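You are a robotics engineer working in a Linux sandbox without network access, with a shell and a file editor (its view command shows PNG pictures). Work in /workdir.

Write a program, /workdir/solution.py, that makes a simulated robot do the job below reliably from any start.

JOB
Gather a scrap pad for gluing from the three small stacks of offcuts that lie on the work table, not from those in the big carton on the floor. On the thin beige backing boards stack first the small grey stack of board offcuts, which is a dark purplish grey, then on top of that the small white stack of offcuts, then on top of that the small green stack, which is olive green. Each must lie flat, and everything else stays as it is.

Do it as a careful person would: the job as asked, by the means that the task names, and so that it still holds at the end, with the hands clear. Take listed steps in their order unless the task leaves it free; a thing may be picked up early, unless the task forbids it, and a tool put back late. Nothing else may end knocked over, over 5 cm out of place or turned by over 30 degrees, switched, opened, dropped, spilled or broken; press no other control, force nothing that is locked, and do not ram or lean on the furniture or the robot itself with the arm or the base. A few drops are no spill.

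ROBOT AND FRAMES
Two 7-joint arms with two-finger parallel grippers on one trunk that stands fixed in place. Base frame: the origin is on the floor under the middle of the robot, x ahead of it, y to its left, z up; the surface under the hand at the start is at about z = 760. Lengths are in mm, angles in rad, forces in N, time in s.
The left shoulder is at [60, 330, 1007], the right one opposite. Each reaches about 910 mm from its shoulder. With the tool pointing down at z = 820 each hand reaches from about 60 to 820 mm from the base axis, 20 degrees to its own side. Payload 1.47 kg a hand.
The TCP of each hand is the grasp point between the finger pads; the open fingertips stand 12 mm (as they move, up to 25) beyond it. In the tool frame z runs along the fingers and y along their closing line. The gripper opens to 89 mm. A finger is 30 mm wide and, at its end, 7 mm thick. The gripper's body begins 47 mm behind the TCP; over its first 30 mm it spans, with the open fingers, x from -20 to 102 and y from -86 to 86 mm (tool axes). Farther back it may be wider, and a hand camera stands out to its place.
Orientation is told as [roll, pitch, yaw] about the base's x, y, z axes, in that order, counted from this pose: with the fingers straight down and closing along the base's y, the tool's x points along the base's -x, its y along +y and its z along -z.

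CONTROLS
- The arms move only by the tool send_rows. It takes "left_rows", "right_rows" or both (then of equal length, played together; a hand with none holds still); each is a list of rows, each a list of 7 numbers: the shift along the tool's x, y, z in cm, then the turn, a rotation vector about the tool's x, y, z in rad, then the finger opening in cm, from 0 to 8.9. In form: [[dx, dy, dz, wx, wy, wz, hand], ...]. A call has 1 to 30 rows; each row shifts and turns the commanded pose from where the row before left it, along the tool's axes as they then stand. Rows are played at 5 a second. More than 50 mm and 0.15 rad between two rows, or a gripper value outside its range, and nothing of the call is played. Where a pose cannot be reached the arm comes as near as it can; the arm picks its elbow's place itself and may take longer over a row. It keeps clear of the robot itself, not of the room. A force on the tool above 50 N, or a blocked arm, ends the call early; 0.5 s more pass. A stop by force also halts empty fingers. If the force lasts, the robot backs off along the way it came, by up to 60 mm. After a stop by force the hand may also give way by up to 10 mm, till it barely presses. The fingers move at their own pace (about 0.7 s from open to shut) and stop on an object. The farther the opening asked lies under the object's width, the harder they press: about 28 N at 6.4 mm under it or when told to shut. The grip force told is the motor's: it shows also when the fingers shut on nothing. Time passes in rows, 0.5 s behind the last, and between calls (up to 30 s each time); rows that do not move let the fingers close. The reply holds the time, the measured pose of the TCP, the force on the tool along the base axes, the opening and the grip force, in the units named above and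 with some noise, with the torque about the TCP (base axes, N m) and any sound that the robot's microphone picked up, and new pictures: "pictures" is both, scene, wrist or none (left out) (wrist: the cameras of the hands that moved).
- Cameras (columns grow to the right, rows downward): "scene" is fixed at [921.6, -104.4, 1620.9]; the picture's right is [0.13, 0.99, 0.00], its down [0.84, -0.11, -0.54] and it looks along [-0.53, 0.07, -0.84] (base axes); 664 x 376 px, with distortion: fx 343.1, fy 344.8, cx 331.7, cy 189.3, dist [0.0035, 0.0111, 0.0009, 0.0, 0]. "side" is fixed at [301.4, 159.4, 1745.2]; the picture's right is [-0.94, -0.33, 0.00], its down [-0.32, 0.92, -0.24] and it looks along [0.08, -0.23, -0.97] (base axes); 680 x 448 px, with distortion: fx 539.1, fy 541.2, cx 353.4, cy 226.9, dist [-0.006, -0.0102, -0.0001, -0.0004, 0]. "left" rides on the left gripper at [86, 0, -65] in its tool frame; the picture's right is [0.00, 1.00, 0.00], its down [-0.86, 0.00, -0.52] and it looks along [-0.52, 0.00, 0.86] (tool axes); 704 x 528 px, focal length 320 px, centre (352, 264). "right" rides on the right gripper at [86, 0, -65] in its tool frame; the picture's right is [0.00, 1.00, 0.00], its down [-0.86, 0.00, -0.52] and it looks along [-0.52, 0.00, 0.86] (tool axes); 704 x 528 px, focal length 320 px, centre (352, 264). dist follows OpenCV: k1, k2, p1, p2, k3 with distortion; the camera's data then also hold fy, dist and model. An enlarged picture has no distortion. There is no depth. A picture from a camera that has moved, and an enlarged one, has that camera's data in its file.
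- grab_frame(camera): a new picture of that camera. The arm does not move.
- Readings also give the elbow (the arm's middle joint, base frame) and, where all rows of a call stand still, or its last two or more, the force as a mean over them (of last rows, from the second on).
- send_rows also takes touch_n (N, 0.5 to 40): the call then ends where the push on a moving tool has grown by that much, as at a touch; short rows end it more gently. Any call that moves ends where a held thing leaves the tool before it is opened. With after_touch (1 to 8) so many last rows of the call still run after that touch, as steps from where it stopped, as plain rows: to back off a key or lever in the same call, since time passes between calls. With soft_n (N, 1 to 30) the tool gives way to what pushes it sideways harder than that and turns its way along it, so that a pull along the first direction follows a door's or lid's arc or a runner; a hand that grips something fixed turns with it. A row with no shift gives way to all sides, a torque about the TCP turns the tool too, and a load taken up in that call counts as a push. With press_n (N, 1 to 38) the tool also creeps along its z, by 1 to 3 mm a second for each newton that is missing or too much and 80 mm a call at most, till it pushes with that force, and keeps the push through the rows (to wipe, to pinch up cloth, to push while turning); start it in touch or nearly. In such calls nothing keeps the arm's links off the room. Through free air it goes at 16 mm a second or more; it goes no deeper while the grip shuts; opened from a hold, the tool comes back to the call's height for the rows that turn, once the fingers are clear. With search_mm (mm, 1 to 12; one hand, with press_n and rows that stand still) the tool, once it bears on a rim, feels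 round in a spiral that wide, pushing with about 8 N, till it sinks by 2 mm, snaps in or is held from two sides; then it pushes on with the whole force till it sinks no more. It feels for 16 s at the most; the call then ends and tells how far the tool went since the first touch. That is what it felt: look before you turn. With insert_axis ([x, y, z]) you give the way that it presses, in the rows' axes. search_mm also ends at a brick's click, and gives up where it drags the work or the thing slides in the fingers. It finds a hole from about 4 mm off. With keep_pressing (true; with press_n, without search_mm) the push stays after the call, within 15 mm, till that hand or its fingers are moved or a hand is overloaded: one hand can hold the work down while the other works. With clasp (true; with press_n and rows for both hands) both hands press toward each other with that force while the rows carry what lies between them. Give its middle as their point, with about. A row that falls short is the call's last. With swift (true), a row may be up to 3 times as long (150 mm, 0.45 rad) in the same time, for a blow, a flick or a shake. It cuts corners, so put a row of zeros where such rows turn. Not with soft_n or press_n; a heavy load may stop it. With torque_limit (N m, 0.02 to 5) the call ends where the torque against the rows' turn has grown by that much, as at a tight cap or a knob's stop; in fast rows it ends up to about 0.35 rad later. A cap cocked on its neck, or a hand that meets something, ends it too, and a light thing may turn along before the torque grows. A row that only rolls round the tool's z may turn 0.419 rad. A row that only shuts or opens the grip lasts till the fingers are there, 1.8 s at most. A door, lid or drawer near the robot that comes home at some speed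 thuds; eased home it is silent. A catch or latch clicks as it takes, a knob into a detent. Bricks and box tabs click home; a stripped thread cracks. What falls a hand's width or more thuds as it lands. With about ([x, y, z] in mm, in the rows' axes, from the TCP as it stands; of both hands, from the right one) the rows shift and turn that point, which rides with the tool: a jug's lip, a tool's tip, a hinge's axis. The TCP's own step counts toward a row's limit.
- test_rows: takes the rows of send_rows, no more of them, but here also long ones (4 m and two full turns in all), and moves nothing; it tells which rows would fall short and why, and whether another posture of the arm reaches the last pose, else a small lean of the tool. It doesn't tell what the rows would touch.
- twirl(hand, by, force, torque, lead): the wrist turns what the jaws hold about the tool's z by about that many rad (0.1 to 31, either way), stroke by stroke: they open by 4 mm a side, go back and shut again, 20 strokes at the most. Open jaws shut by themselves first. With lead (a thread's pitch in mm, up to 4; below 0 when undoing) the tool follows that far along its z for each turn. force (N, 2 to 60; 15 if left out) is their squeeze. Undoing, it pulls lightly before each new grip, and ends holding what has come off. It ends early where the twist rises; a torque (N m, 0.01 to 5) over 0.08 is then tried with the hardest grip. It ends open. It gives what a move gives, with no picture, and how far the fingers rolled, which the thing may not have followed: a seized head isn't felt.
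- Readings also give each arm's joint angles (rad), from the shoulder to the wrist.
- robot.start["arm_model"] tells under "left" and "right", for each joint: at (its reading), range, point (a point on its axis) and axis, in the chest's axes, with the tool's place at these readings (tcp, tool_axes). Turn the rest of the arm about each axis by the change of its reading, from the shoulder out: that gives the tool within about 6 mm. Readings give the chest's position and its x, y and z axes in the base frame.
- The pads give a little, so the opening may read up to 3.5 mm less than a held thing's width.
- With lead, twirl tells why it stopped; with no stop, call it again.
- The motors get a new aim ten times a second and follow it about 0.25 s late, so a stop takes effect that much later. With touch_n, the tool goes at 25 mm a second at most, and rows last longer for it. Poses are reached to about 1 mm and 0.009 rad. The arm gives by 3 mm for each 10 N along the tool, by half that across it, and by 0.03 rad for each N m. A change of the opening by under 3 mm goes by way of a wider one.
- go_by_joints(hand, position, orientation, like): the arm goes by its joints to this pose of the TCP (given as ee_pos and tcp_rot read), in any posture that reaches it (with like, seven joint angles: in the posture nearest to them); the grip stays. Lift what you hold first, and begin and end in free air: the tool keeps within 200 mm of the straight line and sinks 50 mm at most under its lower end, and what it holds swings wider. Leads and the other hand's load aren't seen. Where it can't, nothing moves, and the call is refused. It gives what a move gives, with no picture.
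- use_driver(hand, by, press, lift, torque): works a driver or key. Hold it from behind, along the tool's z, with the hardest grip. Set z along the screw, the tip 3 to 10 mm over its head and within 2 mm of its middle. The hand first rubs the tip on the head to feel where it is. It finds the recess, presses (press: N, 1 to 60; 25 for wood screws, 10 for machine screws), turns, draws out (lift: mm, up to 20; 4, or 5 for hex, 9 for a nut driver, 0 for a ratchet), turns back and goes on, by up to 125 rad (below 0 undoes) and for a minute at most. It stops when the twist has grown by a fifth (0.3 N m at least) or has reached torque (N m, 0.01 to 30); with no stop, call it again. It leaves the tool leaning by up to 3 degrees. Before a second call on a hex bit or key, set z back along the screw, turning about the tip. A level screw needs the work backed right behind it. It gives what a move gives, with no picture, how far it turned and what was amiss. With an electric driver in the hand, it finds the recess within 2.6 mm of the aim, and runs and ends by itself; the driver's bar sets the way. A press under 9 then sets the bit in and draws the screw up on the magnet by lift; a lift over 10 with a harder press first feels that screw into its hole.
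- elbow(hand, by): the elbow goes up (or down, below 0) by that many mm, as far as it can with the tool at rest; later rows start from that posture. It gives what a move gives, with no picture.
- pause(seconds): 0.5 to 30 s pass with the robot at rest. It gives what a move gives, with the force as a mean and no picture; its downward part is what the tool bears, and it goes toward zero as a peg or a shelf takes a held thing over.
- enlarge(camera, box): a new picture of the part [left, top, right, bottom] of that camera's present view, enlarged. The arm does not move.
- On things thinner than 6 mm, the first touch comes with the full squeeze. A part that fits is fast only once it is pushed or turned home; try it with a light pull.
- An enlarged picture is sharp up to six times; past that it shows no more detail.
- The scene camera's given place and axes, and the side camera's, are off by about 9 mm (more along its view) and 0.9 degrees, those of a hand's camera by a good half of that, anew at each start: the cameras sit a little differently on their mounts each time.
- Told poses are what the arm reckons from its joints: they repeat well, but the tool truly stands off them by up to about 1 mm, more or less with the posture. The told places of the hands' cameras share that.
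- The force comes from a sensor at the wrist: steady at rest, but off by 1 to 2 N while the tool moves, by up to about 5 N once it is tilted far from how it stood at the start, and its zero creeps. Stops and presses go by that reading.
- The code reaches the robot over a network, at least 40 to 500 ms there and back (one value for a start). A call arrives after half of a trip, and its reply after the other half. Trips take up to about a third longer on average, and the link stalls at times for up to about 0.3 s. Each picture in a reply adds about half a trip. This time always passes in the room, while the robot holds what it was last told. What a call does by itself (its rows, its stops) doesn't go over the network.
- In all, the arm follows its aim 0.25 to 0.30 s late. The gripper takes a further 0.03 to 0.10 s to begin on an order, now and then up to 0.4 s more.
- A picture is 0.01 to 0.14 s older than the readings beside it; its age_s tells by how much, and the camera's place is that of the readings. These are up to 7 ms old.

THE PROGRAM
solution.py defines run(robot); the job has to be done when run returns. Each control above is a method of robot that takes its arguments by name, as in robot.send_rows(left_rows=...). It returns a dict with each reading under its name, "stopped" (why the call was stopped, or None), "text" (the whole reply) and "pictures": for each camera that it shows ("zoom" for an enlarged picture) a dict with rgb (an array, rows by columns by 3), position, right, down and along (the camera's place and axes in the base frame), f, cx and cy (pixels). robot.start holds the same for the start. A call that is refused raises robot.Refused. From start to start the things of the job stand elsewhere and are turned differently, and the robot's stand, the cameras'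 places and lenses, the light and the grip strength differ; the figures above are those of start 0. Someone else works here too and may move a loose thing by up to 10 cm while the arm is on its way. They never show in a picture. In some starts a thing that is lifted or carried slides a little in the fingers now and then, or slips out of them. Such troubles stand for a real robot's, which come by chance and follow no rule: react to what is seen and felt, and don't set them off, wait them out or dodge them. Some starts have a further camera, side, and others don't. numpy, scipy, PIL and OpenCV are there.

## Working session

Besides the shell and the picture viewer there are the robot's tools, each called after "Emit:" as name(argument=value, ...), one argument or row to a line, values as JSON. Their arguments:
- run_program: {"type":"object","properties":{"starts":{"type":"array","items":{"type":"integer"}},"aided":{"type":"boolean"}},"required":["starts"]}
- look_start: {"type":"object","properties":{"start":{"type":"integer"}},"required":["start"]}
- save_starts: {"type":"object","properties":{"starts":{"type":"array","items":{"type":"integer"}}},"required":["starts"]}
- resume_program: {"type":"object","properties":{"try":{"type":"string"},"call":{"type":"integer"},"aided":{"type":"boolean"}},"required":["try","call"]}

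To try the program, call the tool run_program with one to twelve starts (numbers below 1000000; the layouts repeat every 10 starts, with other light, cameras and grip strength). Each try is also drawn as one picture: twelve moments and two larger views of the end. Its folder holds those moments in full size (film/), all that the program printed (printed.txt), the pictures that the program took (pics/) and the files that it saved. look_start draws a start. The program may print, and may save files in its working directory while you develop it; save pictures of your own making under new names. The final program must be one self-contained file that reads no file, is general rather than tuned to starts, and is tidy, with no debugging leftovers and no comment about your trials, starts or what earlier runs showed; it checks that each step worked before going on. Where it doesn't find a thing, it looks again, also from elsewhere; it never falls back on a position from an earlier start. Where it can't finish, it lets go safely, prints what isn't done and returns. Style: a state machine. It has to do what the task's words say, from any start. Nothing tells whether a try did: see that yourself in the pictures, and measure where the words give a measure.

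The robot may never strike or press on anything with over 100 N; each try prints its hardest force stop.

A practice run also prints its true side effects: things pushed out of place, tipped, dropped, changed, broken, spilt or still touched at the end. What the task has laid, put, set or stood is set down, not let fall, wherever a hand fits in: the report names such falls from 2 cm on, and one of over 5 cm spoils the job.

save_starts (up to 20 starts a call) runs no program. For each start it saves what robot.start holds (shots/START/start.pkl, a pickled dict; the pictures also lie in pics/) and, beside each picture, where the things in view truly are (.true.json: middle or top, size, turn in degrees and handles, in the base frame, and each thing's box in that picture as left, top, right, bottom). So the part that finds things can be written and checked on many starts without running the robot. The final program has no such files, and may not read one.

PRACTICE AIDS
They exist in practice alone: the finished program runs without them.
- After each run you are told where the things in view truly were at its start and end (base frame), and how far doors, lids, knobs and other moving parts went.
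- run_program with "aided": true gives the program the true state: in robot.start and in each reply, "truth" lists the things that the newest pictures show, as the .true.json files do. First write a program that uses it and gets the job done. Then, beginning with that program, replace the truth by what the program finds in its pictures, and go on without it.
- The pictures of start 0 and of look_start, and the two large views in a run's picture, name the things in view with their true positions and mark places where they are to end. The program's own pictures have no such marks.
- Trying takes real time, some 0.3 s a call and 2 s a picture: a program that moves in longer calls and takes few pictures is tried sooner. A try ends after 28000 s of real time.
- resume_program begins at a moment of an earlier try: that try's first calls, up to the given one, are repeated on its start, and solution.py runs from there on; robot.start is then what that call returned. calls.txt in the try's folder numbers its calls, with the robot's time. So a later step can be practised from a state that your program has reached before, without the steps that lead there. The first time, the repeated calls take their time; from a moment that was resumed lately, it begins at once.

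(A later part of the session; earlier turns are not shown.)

Emit:
run_program(
  starts=[209,208,207,206,205],
)

```text
start 209: the program ran to its end; ended at 237 s after 130 calls; force stops 0; side effects: none; picture: runs/013_start209/film.png
truly, at the start (base frame, mm): grey board offcut stack middle [363.0, -151.0, 771.0], turned -147.0 degrees; backing board stack middle [771.0, -185.0, 765.0], turned -175.0 degrees; white offcut stack middle [353.0, -2.0, 773.0], turned -98.0 degrees; green offcut stack middle [495.0, -115.0, 771.0], turned 176.0 degrees; black rag middle [360.0, -328.0, 772.0], its own corners [[291.0, -375.0, 763.0], [431.0, -371.0, 764.0], [424.0, -280.0, 761.0], [287.0, -289.0, 757.0]], 67% lying open; paper clip middle [473.0, -340.0, 761.0], turned -150.0 degrees; red rag middle [328.0, -433.0, 770.0], its own corners [[314.0, -362.0, 762.0], [319.0, -504.0, 762.0], [349.0, -499.0, 765.0], [347.0, -367.0, 766.0]], 68% lying open; white paper slip middle [466.0, -396.0, 760.0], its own corners [[438.0, -365.0, 760.0], [425.0, -399.0, 760.0], [494.0, -427.0, 760.0], [508.0, -393.0, 760.0]], 100% lying open; key middle [534.0, -325.0, 771.0], turned to 0.0 degrees (shut 0.0, open 40.0); red bottle cap middle [470.0, -438.0, 767.0], turned -90.0 degrees; yellow invoice sheet 01256 middle [439.0, 237.0, 783.0], its own corners [[311.0, 358.0, 783.0], [290.0, 143.0, 783.0], [568.0, 116.0, 783.0], [588.0, 331.0, 783.0]], 100% lying open; yellow invoice sheet 01255 middle [438.0, 238.0, 783.0], its own corners [[309.0, 358.0, 783.0], [290.0, 143.0, 783.0], [568.0, 118.0, 783.0], [586.0, 333.0, 783.0]], 100% lying open; yellow invoice sheet 01254 middle [439.0, 239.0, 784.0], its own corners [[310.0, 359.0, 784.0], [290.0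, 144.0, 784.0], [568.0, 118.0, 784.0], [588.0, 334.0, 784.0]], 100% lying open; yellow invoice sheet 01253 middle [439.0, 240.0, 784.0], its own corners [[309.0, 359.0, 784.0], [291.0, 143.0, 784.0], [569.0, 121.0, 784.0], [587.0, 336.0, 784.0]], 100% lying open; yellow invoice sheet 01251 middle [409.0, 246.0, 784.0], its own corners [[300.0, 384.0, 784.0], [248.0, 175.0, 777.0], [518.0, 108.0, 785.0], [570.0, 317.0, 785.0]], 100% lying open; flowered rag middle [402.0, -447.0, 759.0], its own corners [[363.0, -363.0, 767.0], [358.0, -496.0, 707.0], [435.0, -494.0, 698.0], [436.0, -363.0, 763.0]], 55% lying open
truly, at the end (base frame, mm): grey board offcut stack middle [770.0, -185.0, 781.0], turned -93.0 degrees; backing board stack middle [771.0, -185.0, 765.0], turned -175.0 degrees; white offcut stack middle [770.0, -185.0, 805.0], turned -93.0 degrees; green offcut stack middle [771.0, -184.0, 829.0], turned 178.0 degrees; red rag middle [328.0, -433.0, 770.0], its own corners [[314.0, -362.0, 762.0], [319.0, -504.0, 762.0], [349.0, -499.0, 765.0], [347.0, -367.0, 766.0]], 68% lying open; pink invoice sheet 01251 middle [392.0, 346.0, 784.0], its own corners [[317.0, 506.0, 785.0], [222.0, 313.0, 765.0], [467.0, 186.0, 785.0], [565.0, 379.0, 783.0]], 100% lying open; pink invoice sheet 01252 middle [400.0, 516.0, 784.0], its own corners [[260.0, 623.0, 780.0], [262.0, 407.0, 779.0], [540.0, 409.0, 785.0], [539.0, 625.0, 785.0]], 100% lying open; pink invoice sheet 01253 middle [440.0, 512.0, 784.0], its own corners [[299.0, 617.0, 784.0], [302.0, 402.0, 784.0], [581.0, 406.0, 784.0], [578.0, 622.0, 784.0]], 100% lying open; black rag middle [360.0, -328.0, 772.0], its own corners [[291.0, -375.0, 763.0], [431.0, -371.0, 764.0], [424.0, -280.0, 761.0], [287.0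, -289.0, 757.0]], 67% lying open; pink invoice sheet 01254 middle [443.0, 513.0, 784.0], its own corners [[301.0, 617.0, 784.0], [306.0, 402.0, 784.0], [585.0, 408.0, 784.0], [580.0, 624.0, 784.0]], 100% lying open; pink invoice sheet 01255 middle [444.0, 514.0, 784.0], its own corners [[302.0, 619.0, 784.0], [307.0, 403.0, 784.0], [586.0, 409.0, 784.0], [581.0, 625.0, 784.0]], 100% lying open; pink invoice sheet 01256 middle [445.0, 513.0, 783.0], its own corners [[303.0, 617.0, 783.0], [308.0, 401.0, 783.0], [587.0, 409.0, 783.0], [582.0, 624.0, 783.0]], 100% lying open; flowered rag middle [402.0, -447.0, 759.0], its own corners [[363.0, -363.0, 767.0], [358.0, -496.0, 707.0], [435.0, -494.0, 698.0], [436.0, -363.0, 763.0]], 55% lying open; blue divider sheet middle [451.0, 514.0, 783.0], its own corners [[309.0, 618.0, 783.0], [314.0, 402.0, 783.0], [593.0, 410.0, 783.0], [588.0, 625.0, 783.0]], 100% lying open; banded pink invoice bundle 01257 middle [446.0, 513.0, 777.0], turned -89.0 degrees; red bottle cap middle [470.0, -438.0, 767.0], turned -90.0 degrees
truly, parts that move: key turns from 0 (shut) to 40 (open) degrees: 0 at the start, 0 to 0 on the way, 0 at the end; key turns from 0 (shut) to 40 (open) degrees: 0 at the start, 0 to 0 on the way, 0 at the end; key turns from 0 (shut) to 60 (open) degrees: 0 at the start, 0 to 0 on the way, 0 at the end; blue case lid turns from 0 (shut) to 110 (open) degrees: -0 at the start, -0 to -0 on the way, -0 at the end; key turns from 0 (shut) to 80 (open) degrees: 0 at the start, 0 to 0 on the way, 0 at the end; key turns from 0 (shut) to 100 (open) degrees: 0 at the start, 0 to 0 on the way, 0 at the end; key turns from 0 (shut) to 100 (open) degrees: 0 at the start, 0 to 0 on the way, 0 at the end; key turns from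 0 (shut) to 80 (open) degrees: 0 at the start, 0 to 0 on the way, 0 at the end
The grey stack slipped out of the fingers.
The grey stack lies on the pad.
The white stack slid in the fingers.
The white stack lies on the pad.
The green stack slid in the fingers.
The green stack lies on the pad.

start 208: the program ran to its end; ended at 249 s after 131 calls; force stops 0; side effects: none; picture: runs/013_start208/film.png
truly, at the start (base frame, mm): grey board offcut stack middle [370.0, -202.0, 771.0], turned 117.0 degrees; backing board stack middle [818.0, -196.0, 765.0], turned 96.0 degrees; white offcut stack middle [372.0, 22.0, 773.0], turned -5.0 degrees; green offcut stack middle [507.0, 48.0, 771.0], turned -105.0 degrees; white tape roll middle [571.0, -409.0, 821.0], turned -90.0 degrees; black type box lid middle [596.0, -412.0, 800.0], turned -89.0 degrees; key middle [484.0, -325.0, 771.0], turned to 0.0 degrees (shut 0.0, open 40.0); key middle [489.0, -325.0, 768.0], turned to 0.0 degrees (shut 0.0, open 60.0); key middle [495.0, -327.0, 765.0], turned to 0.0 degrees (shut 0.0, open 80.0); key middle [499.0, -331.0, 762.0], turned to 0.0 degrees (shut 0.0, open 100.0); key bunch middle [469.0, -394.0, 768.0], turned -108.0 degrees; yellow invoice sheet 01256 middle [389.0, 237.0, 783.0], its own corners [[260.0, 358.0, 783.0], [240.0, 143.0, 783.0], [518.0, 116.0, 783.0], [538.0, 331.0, 783.0]], 100% lying open; yellow invoice sheet 01254 middle [389.0, 239.0, 784.0], its own corners [[260.0, 359.0, 784.0], [240.0, 144.0, 784.0], [518.0, 119.0, 784.0], [538.0, 334.0, 784.0]], 100% lying open; yellow invoice sheet 01253 middle [389.0, 240.0, 784.0], its own corners [[259.0, 359.0, 784.0], [241.0, 144.0, 784.0], [519.0, 121.0, 784.0],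 [537.0, 336.0, 784.0]], 100% lying open; yellow invoice sheet 01255 middle [388.0, 238.0, 783.0], its own corners [[258.0, 358.0, 783.0], [240.0, 143.0, 783.0], [518.0, 118.0, 783.0], [536.0, 333.0, 783.0]], 100% lying open; yellow invoice sheet 01252 middle [390.0, 242.0, 784.0], its own corners [[258.0, 359.0, 784.0], [243.0, 144.0, 784.0], [522.0, 125.0, 784.0], [537.0, 340.0, 784.0]], 100% lying open
truly, at the end (base frame, mm): grey board offcut stack middle [815.0, -196.0, 781.0], turned -174.0 degrees; backing board stack middle [818.0, -196.0, 765.0], turned 96.0 degrees; white offcut stack middle [814.0, -198.0, 805.0], turned 6.0 degrees; green offcut stack middle [816.0, -197.0, 829.0], turned -84.0 degrees; pink invoice sheet 01251 middle [342.0, 346.0, 784.0], its own corners [[267.0, 506.0, 785.0], [172.0, 313.0, 765.0], [417.0, 186.0, 785.0], [515.0, 379.0, 783.0]], 100% lying open; pink invoice sheet 01252 middle [350.0, 516.0, 784.0], its own corners [[210.0, 623.0, 780.0], [212.0, 407.0, 779.0], [490.0, 409.0, 785.0], [489.0, 625.0, 785.0]], 100% lying open; pink invoice sheet 01253 middle [390.0, 512.0, 784.0], its own corners [[249.0, 618.0, 784.0], [252.0, 402.0, 784.0], [531.0, 406.0, 784.0], [528.0, 622.0, 784.0]], 100% lying open; pink invoice sheet 01254 middle [393.0, 513.0, 784.0], its own corners [[251.0, 618.0, 784.0], [256.0, 402.0, 784.0], [535.0, 408.0, 784.0], [530.0, 624.0, 784.0]], 100% lying open; pink invoice sheet 01255 middle [394.0, 514.0, 784.0], its own corners [[252.0, 619.0, 784.0], [257.0, 403.0, 784.0], [536.0, 409.0, 784.0], [531.0, 625.0, 784.0]], 100% lying open; pink invoice sheet 01256 middle [395.0, 513.0, 783.0], its own corners [[253.0, 617.0, 783.0], [258.0, 401.0, 783.0], [537.0, 409.0, 783.0], [532.0, 625.0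, 783.0]], 100% lying open; red rag middle [278.0, -433.0, 770.0], its own corners [[264.0, -362.0, 762.0], [270.0, -504.0, 762.0], [299.0, -499.0, 765.0], [297.0, -367.0, 766.0]], 68% lying open; blue divider sheet middle [401.0, 514.0, 783.0], its own corners [[259.0, 618.0, 783.0], [264.0, 402.0, 783.0], [543.0, 410.0, 783.0], [538.0, 626.0, 783.0]], 100% lying open; banded pink invoice bundle 01257 middle [396.0, 513.0, 777.0], turned -88.0 degrees; flowered rag middle [352.0, -447.0, 759.0], its own corners [[313.0, -363.0, 767.0], [308.0, -496.0, 707.0], [385.0, -494.0, 698.0], [387.0, -363.0, 763.0]], 55% lying open; red bottle cap middle [420.0, -438.0, 767.0], turned -90.0 degrees; black rag middle [310.0, -327.0, 772.0], its own corners [[241.0, -375.0, 763.0], [381.0, -370.0, 764.0], [374.0, -280.0, 761.0], [237.0, -289.0, 757.0]], 67% lying open
truly, parts that move: key turns from 0 (shut) to 40 (open) degrees: 0 at the start, 0 to 0 on the way, 0 at the end; key turns from 0 (shut) to 60 (open) degrees: 0 at the start, 0 to 0 on the way, 0 at the end; key turns from 0 (shut) to 80 (open) degrees: 0 at the start, 0 to 0 on the way, 0 at the end; key turns from 0 (shut) to 100 (open) degrees: 0 at the start, 0 to 0 on the way, 0 at the end; key turns from 0 (shut) to 40 (open) degrees: 0 at the start, 0 to 0 on the way, 0 at the end; blue case lid turns from 0 (shut) to 110 (open) degrees: -0 at the start, -0 to -0 on the way, -0 at the end
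The grey stack lies on the pad.
The white stack slipped out of the fingers.
The white stack slid in the fingers.
The white stack lies on the pad.
The green stack lies on the pad.

start 207: the program ran to its end; ended at 190 s after 100 calls; force stops 0; side effects: none; picture: runs/013_start207/film.png
truly, at the start (base frame, mm): grey board offcut stack middle [429.0, -246.0, 771.0], turned 139.0 degrees; backing board stack middle [733.0, -208.0, 765.0], turned 82.0 degrees; white offcut stack middle [318.0, 36.0, 773.0], turned 103.0 degrees; green offcut stack middle [499.0, -34.0, 771.0], turned -123.0 degrees; white tape roll middle [571.0, -409.0, 821.0], turned -90.0 degrees; key middle [484.0, -325.0, 771.0], turned to 0.0 degrees (shut 0.0, open 40.0); key bunch middle [469.0, -394.0, 768.0], turned -108.0 degrees; key middle [489.0, -325.0, 768.0], turned to 0.0 degrees (shut 0.0, open 60.0); paper clip middle [424.0, -340.0, 761.0], turned -150.0 degrees; red bottle cap middle [420.0, -438.0, 767.0], turned -90.0 degrees; white paper slip middle [416.0, -396.0, 760.0], its own corners [[388.0, -365.0, 760.0], [375.0, -399.0, 760.0], [444.0, -427.0, 760.0], [458.0, -393.0, 760.0]], 100% lying open; key middle [495.0, -327.0, 765.0], turned to 0.0 degrees (shut 0.0, open 80.0); key middle [499.0, -331.0, 762.0], turned to 0.0 degrees (shut 0.0, open 100.0); black type box lid middle [596.0, -412.0, 800.0], turned -89.0 degrees; yellow invoice sheet 01256 middle [389.0, 237.0, 783.0], its own corners [[260.0, 358.0, 783.0], [240.0, 143.0, 783.0], [518.0, 116.0, 783.0], [538.0, 331.0, 783.0]], 100% lying open; yellow invoice sheet 01255 middle [388.0, 238.0, 783.0], its own corners [[258.0, 358.0, 783.0], [240.0, 143.0, 783.0], [518.0,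 118.0, 783.0], [536.0, 333.0, 783.0]], 100% lying open
truly, at the end (base frame, mm): grey board offcut stack middle [732.0, -208.0, 781.0], turned 173.0 degrees; backing board stack middle [733.0, -208.0, 765.0], turned 82.0 degrees; white offcut stack middle [731.0, -207.0, 805.0], turned -7.0 degrees; green offcut stack middle [731.0, -207.0, 829.0], turned -98.0 degrees; pink invoice sheet 01251 middle [342.0, 346.0, 784.0], its own corners [[267.0, 506.0, 785.0], [172.0, 313.0, 765.0], [417.0, 186.0, 785.0], [515.0, 379.0, 783.0]], 100% lying open; pink invoice sheet 01252 middle [350.0, 516.0, 784.0], its own corners [[210.0, 623.0, 780.0], [212.0, 407.0, 779.0], [490.0, 409.0, 785.0], [489.0, 625.0, 785.0]], 100% lying open; pink invoice sheet 01253 middle [390.0, 512.0, 784.0], its own corners [[249.0, 618.0, 784.0], [252.0, 402.0, 784.0], [531.0, 406.0, 784.0], [528.0, 622.0, 784.0]], 100% lying open; pink invoice sheet 01254 middle [393.0, 513.0, 784.0], its own corners [[251.0, 618.0, 784.0], [256.0, 402.0, 784.0], [535.0, 408.0, 784.0], [530.0, 624.0, 784.0]], 100% lying open; pink invoice sheet 01255 middle [394.0, 514.0, 784.0], its own corners [[252.0, 619.0, 784.0], [257.0, 403.0, 784.0], [536.0, 409.0, 784.0], [531.0, 625.0, 784.0]], 100% lying open; pink invoice sheet 01256 middle [395.0, 513.0, 783.0], its own corners [[253.0, 617.0, 783.0], [258.0, 401.0, 783.0], [537.0, 409.0, 783.0], [532.0, 625.0, 783.0]], 100% lying open; red rag middle [278.0, -433.0, 770.0], its own corners [[264.0, -362.0, 762.0], [270.0, -504.0, 762.0], [299.0, -499.0, 765.0], [297.0, -367.0, 766.0]], 68% lying open; blue divider sheet middle [401.0, 514.0, 783.0], its own corners [[259.0, 618.0, 783.0], [264.0, 402.0, 783.0], [543.0, 410.0, 783.0], [538.0, 626.0, 783.0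]], 100% lying open; banded pink invoice bundle 01257 middle [396.0, 513.0, 777.0], turned -88.0 degrees; flowered rag middle [352.0, -447.0, 759.0], its own corners [[313.0, -363.0, 767.0], [308.0, -496.0, 707.0], [385.0, -494.0, 698.0], [387.0, -363.0, 763.0]], 55% lying open; red bottle cap middle [420.0, -438.0, 767.0], turned -90.0 degrees; black rag middle [310.0, -327.0, 772.0], its own corners [[241.0, -375.0, 763.0], [381.0, -370.0, 764.0], [374.0, -280.0, 761.0], [237.0, -289.0, 757.0]], 67% lying open
truly, parts that move: key turns from 0 (shut) to 40 (open) degrees: 0 at the start, 0 to 0 on the way, 0 at the end; key turns from 0 (shut) to 60 (open) degrees: 0 at the start, 0 to 0 on the way, 0 at the end; key turns from 0 (shut) to 80 (open) degrees: 0 at the start, 0 to 0 on the way, 0 at the end; key turns from 0 (shut) to 100 (open) degrees: 0 at the start, 0 to 0 on the way, 0 at the end; key turns from 0 (shut) to 40 (open) degrees: 0 at the start, 0 to 0 on the way, 0 at the end; blue case lid turns from 0 (shut) to 110 (open) degrees: -0 at the start, -0 to -0 on the way, -0 at the end; key turns from 0 (shut) to 100 (open) degrees: 0 at the start, 0 to 0 on the way, 0 at the end; key turns from 0 (shut) to 80 (open) degrees: 0 at the start, 0 to 0 on the way, 0 at the end
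The grey stack lies on the pad.
The white stack lies on the pad.
The green stack lies on the pad.

start 206: the program ran to its end; ended at 209 s after 106 calls; force stops 0; side effects: none; picture: runs/013_start206/film.png
truly, at the start (base frame, mm): grey board offcut stack middle [337.0, -163.0, 771.0], turned -10.0 degrees; backing board stack middle [665.0, -176.0, 765.0], turned -99.0 degrees; white offcut stack middle [325.0, 106.0, 773.0], turned 8.0 degrees; green offcut stack middle [518.0, 73.0, 771.0], turned 112.0 degrees; yellow invoice sheet 01256 middle [389.0, 287.0, 783.0], its own corners [[261.0, 408.0, 783.0], [240.0, 193.0, 783.0], [518.0, 166.0, 783.0], [538.0, 381.0, 783.0]], 100% lying open; yellow invoice sheet 01255 middle [388.0, 288.0, 783.0], its own corners [[259.0, 408.0, 783.0], [240.0, 193.0, 783.0], [518.0, 168.0, 783.0], [536.0, 383.0, 783.0]], 100% lying open; yellow invoice sheet 01254 middle [389.0, 289.0, 784.0], its own corners [[260.0, 409.0, 784.0], [240.0, 194.0, 784.0], [518.0, 168.0, 784.0], [538.0, 384.0, 784.0]], 100% lying open; yellow invoice sheet 01253 middle [389.0, 290.0, 784.0], its own corners [[259.0, 409.0, 784.0], [241.0, 193.0, 784.0], [519.0, 171.0, 784.0], [537.0, 386.0, 784.0]], 100% lying open; yellow invoice sheet 01252 middle [390.0, 292.0, 784.0], its own corners [[258.0, 409.0, 784.0], [243.0, 194.0, 784.0], [522.0, 174.0, 784.0], [537.0, 390.0, 784.0]], 100% lying open; banded yellow invoice bundle 01257 middle [388.0, 287.0, 777.0], turned -96.0 degrees; yellow invoice sheet 01251 middle [359.0, 296.0, 784.0], its own corners [[250.0, 434.0, 784.0], [198.0, 225.0, 777.0], [468.0, 158.0, 785.0], [520.0, 367.0, 785.0]], 100% lying open; banded yellow invoice bundle 01401 middle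 [389.0, 288.0, 766.0], turned -96.0 degrees; key middle [484.0, -275.0, 771.0], turned to 0.0 degrees (shut 0.0, open 40.0); key middle [489.0, -275.0, 768.0], turned to 0.0 degrees (shut 0.0, open 60.0); paper clip middle [423.0, -290.0, 761.0], turned -150.0 degrees; key middle [495.0, -277.0, 765.0], turned to 0.0 degrees (shut 0.0, open 80.0)
truly, at the end (base frame, mm): grey board offcut stack middle [667.0, -176.0, 781.0], turned -9.0 degrees; backing board stack middle [665.0, -176.0, 765.0], turned -99.0 degrees; white offcut stack middle [666.0, -176.0, 805.0], turned -10.0 degrees; green offcut stack middle [668.0, -176.0, 829.0], turned 81.0 degrees; pink invoice sheet 01251 middle [342.0, 396.0, 784.0], its own corners [[267.0, 556.0, 785.0], [172.0, 363.0, 765.0], [417.0, 236.0, 785.0], [515.0, 429.0, 783.0]], 100% lying open; red rag middle [278.0, -383.0, 770.0], its own corners [[264.0, -312.0, 762.0], [270.0, -454.0, 762.0], [299.0, -449.0, 765.0], [297.0, -317.0, 766.0]], 68% lying open; flowered rag middle [352.0, -397.0, 759.0], its own corners [[313.0, -313.0, 767.0], [308.0, -446.0, 707.0], [385.0, -444.0, 698.0], [386.0, -313.0, 763.0]], 55% lying open; red bottle cap middle [420.0, -388.0, 767.0], turned -90.0 degrees; yellow invoice sheet 01251 middle [359.0, 296.0, 784.0], its own corners [[250.0, 434.0, 784.0], [198.0, 225.0, 777.0], [468.0, 158.0, 785.0], [520.0, 367.0, 785.0]], 100% lying open; pink invoice sheet 01252 middle [350.0, 566.0, 784.0], its own corners [[210.0, 673.0, 780.0], [212.0, 457.0, 779.0], [491.0, 459.0, 785.0], [489.0, 675.0, 785.0]], 100% lying open; pink invoice sheet 01253 middle [390.0, 562.0, 784.0], its own corners [[249.0, 667.0, 784.0], [253.0, 452.0, 784.0], [531.0, 456.0, 784.0], [528.0, 672.0, 784.0]],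 100% lying open; pink invoice sheet 01254 middle [393.0, 563.0, 784.0], its own corners [[251.0, 668.0, 784.0], [256.0, 452.0, 784.0], [535.0, 458.0, 784.0], [530.0, 674.0, 784.0]], 100% lying open; pink invoice sheet 01255 middle [394.0, 564.0, 784.0], its own corners [[252.0, 669.0, 784.0], [257.0, 453.0, 784.0], [536.0, 459.0, 784.0], [531.0, 675.0, 784.0]], 100% lying open; pink invoice sheet 01256 middle [395.0, 563.0, 783.0], its own corners [[253.0, 667.0, 783.0], [258.0, 451.0, 783.0], [537.0, 459.0, 783.0], [532.0, 675.0, 783.0]], 100% lying open; yellow invoice sheet 01252 middle [390.0, 292.0, 784.0], its own corners [[258.0, 409.0, 784.0], [243.0, 194.0, 784.0], [522.0, 174.0, 784.0], [537.0, 390.0, 784.0]], 100% lying open; yellow invoice sheet 01253 middle [389.0, 290.0, 784.0], its own corners [[259.0, 409.0, 784.0], [241.0, 193.0, 784.0], [519.0, 171.0, 784.0], [537.0, 386.0, 784.0]], 100% lying open
truly, parts that move: key turns from 0 (shut) to 40 (open) degrees: 0 at the start, 0 to 0 on the way, 0 at the end; key turns from 0 (shut) to 60 (open) degrees: 0 at the start, 0 to 0 on the way, 0 at the end; key turns from 0 (shut) to 80 (open) degrees: 0 at the start, 0 to 0 on the way, 0 at the end; key turns from 0 (shut) to 100 (open) degrees: 0 at the start, 0 to 0 on the way, 0 at the end; blue case lid turns from 0 (shut) to 110 (open) degrees: -0 at the start, -0 to -0 on the way, -0 at the end
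The grey stack is not where it was.
The grey stack lies on the pad.
The white stack lies on the pad.
The green stack lies on the pad.

start 205: the program ran to its end; ended at 191 s after 100 calls; force stops 0; side effects: none; picture: runs/013_start205/film.png
truly, at the start (base frame, mm): grey board offcut stack middle [478.0, -170.0, 771.0], turned 86.0 degrees; backing board stack middle [715.0, -176.0, 765.0], turned -99.0 degrees; white offcut stack middle [344.0, 44.0, 773.0], turned 133.0 degrees; green offcut stack middle [487.0, 54.0, 771.0], turned -171.0 degrees; black rag middle [360.0, -278.0, 772.0], its own corners [[291.0, -325.0, 763.0], [431.0, -321.0, 764.0], [424.0, -230.0, 761.0], [287.0, -239.0, 757.0]], 67% lying open; paper clip middle [473.0, -290.0, 761.0], turned -150.0 degrees; white paper slip middle [466.0, -346.0, 760.0], its own corners [[438.0, -315.0, 760.0], [425.0, -349.0, 760.0], [494.0, -377.0, 760.0], [508.0, -343.0, 760.0]], 100% lying open; yellow invoice sheet 01256 middle [439.0, 287.0, 783.0], its own corners [[311.0, 408.0, 783.0], [290.0, 193.0, 783.0], [568.0, 166.0, 783.0], [588.0, 381.0, 783.0]], 100% lying open; yellow invoice sheet 01255 middle [438.0, 288.0, 783.0], its own corners [[309.0, 408.0, 783.0], [290.0, 193.0, 783.0], [568.0, 168.0, 783.0], [586.0, 383.0, 783.0]], 100% lying open; yellow invoice sheet 01254 middle [439.0, 289.0, 784.0], its own corners [[310.0, 409.0, 784.0], [290.0, 194.0, 784.0], [568.0, 168.0, 784.0], [588.0, 384.0, 784.0]], 100% lying open; red bottle cap middle [470.0, -388.0, 767.0], turned -90.0 degrees; yellow invoice sheet 01253 middle [439.0, 290.0, 784.0], its own corners [[309.0, 409.0, 784.0], [291.0, 193.0, 784.0], [569.0, 171.0, 784.0], [587.0, 386.0, 784.0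]], 100% lying open; yellow invoice sheet 01252 middle [440.0, 292.0, 784.0], its own corners [[308.0, 409.0, 784.0], [293.0, 194.0, 784.0], [572.0, 174.0, 784.0], [587.0, 390.0, 784.0]], 100% lying open; key middle [534.0, -275.0, 771.0], turned to 0.0 degrees (shut 0.0, open 40.0); banded yellow invoice bundle 01257 middle [438.0, 287.0, 777.0], turned -96.0 degrees; red rag middle [328.0, -383.0, 770.0], its own corners [[314.0, -312.0, 762.0], [320.0, -454.0, 762.0], [349.0, -449.0, 765.0], [347.0, -317.0, 766.0]], 68% lying open
truly, at the end (base frame, mm): grey board offcut stack middle [717.0, -176.0, 781.0], turned -9.0 degrees; backing board stack middle [715.0, -176.0, 765.0], turned -99.0 degrees; white offcut stack middle [717.0, -175.0, 805.0], turned -9.0 degrees; green offcut stack middle [717.0, -174.0, 829.0], turned 82.0 degrees; pink invoice sheet 01251 middle [392.0, 396.0, 784.0], its own corners [[317.0, 556.0, 785.0], [222.0, 363.0, 765.0], [467.0, 236.0, 785.0], [565.0, 429.0, 783.0]], 100% lying open; red rag middle [328.0, -383.0, 770.0], its own corners [[314.0, -312.0, 762.0], [320.0, -454.0, 762.0], [349.0, -449.0, 765.0], [347.0, -317.0, 766.0]], 68% lying open; flowered rag middle [402.0, -397.0, 759.0], its own corners [[363.0, -313.0, 767.0], [358.0, -446.0, 707.0], [435.0, -444.0, 698.0], [436.0, -313.0, 763.0]], 55% lying open; pink invoice sheet 01252 middle [400.0, 566.0, 784.0], its own corners [[260.0, 673.0, 780.0], [262.0, 457.0, 779.0], [541.0, 459.0, 785.0], [539.0, 675.0, 785.0]], 100% lying open; yellow invoice sheet 01251 middle [409.0, 296.0, 784.0], its own corners [[300.0, 434.0, 784.0], [248.0, 225.0, 777.0], [518.0, 158.0, 785.0], [570.0, 367.0, 785.0]], 100% lying open; pink invoice sheet 01253 middle [440.0, 562.0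, 784.0], its own corners [[299.0, 667.0, 784.0], [303.0, 452.0, 784.0], [581.0, 456.0, 784.0], [578.0, 672.0, 784.0]], 100% lying open; red bottle cap middle [470.0, -388.0, 767.0], turned -90.0 degrees; pink invoice sheet 01254 middle [443.0, 563.0, 784.0], its own corners [[301.0, 667.0, 784.0], [306.0, 452.0, 784.0], [585.0, 458.0, 784.0], [580.0, 674.0, 784.0]], 100% lying open; yellow invoice sheet 01252 middle [440.0, 292.0, 784.0], its own corners [[308.0, 409.0, 784.0], [293.0, 194.0, 784.0], [572.0, 174.0, 784.0], [587.0, 390.0, 784.0]], 100% lying open; pink invoice sheet 01255 middle [444.0, 564.0, 784.0], its own corners [[302.0, 669.0, 784.0], [307.0, 453.0, 784.0], [586.0, 459.0, 784.0], [581.0, 675.0, 784.0]], 100% lying open; yellow invoice sheet 01253 middle [439.0, 290.0, 784.0], its own corners [[309.0, 409.0, 784.0], [291.0, 193.0, 784.0], [569.0, 171.0, 784.0], [587.0, 386.0, 784.0]], 100% lying open; black rag middle [360.0, -278.0, 772.0], its own corners [[291.0, -325.0, 763.0], [431.0, -321.0, 764.0], [424.0, -230.0, 761.0], [287.0, -239.0, 757.0]], 67% lying open
truly, parts that move: key turns from 0 (shut) to 40 (open) degrees: 0 at the start, 0 to 0 on the way, 0 at the end; key turns from 0 (shut) to 40 (open) degrees: 0 at the start, 0 to 0 on the way, 0 at the end; key turns from 0 (shut) to 60 (open) degrees: 0 at the start, 0 to 0 on the way, 0 at the end; key turns from 0 (shut) to 80 (open) degrees: 0 at the start, 0 to 0 on the way, 0 at the end; key turns from 0 (shut) to 100 (open) degrees: 0 at the start, 0 to 0 on the way, 0 at the end; blue case lid turns from 0 (shut) to 110 (open) degrees: -0 at the start, -0 to -0 on the way, -0 at the end
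The grey stack lies on the pad.
The white stack lies on the pad.
The green stack lies on the pad.
```

View /workdir/runs/013_start209/film.png

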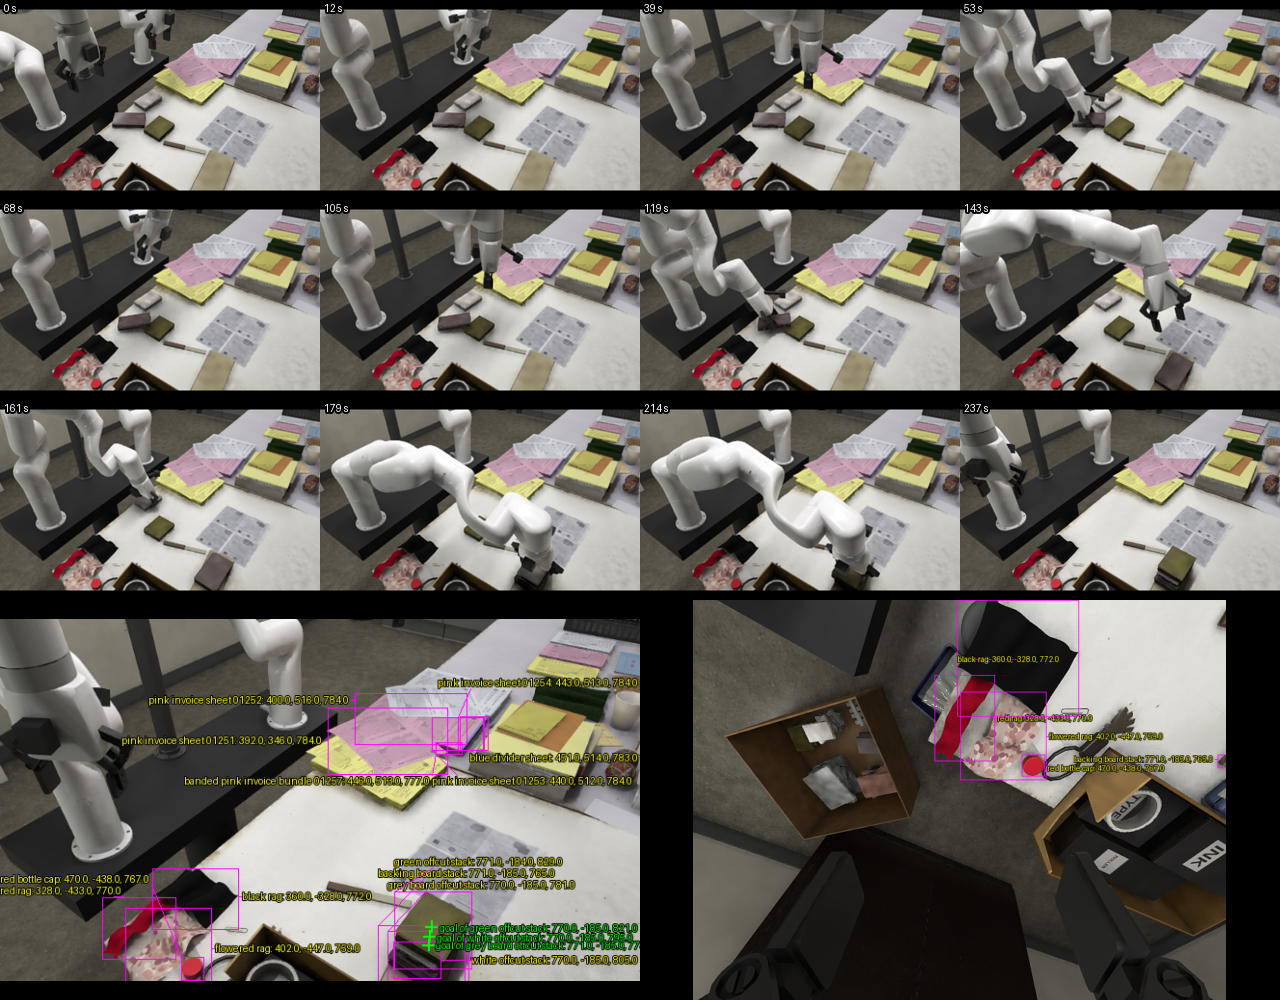

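```bash
cd /workdir && md5sum solution.py && wc -l solution.py && diff <(cat dev/core.py) solution.py | head -20; grep -n "open(\|truth\|pickle\|imwrite\|\.save" solution.py
```

```text
e81308275b435f53301c4103f39b0506  solution.py
1072 solution.py
```

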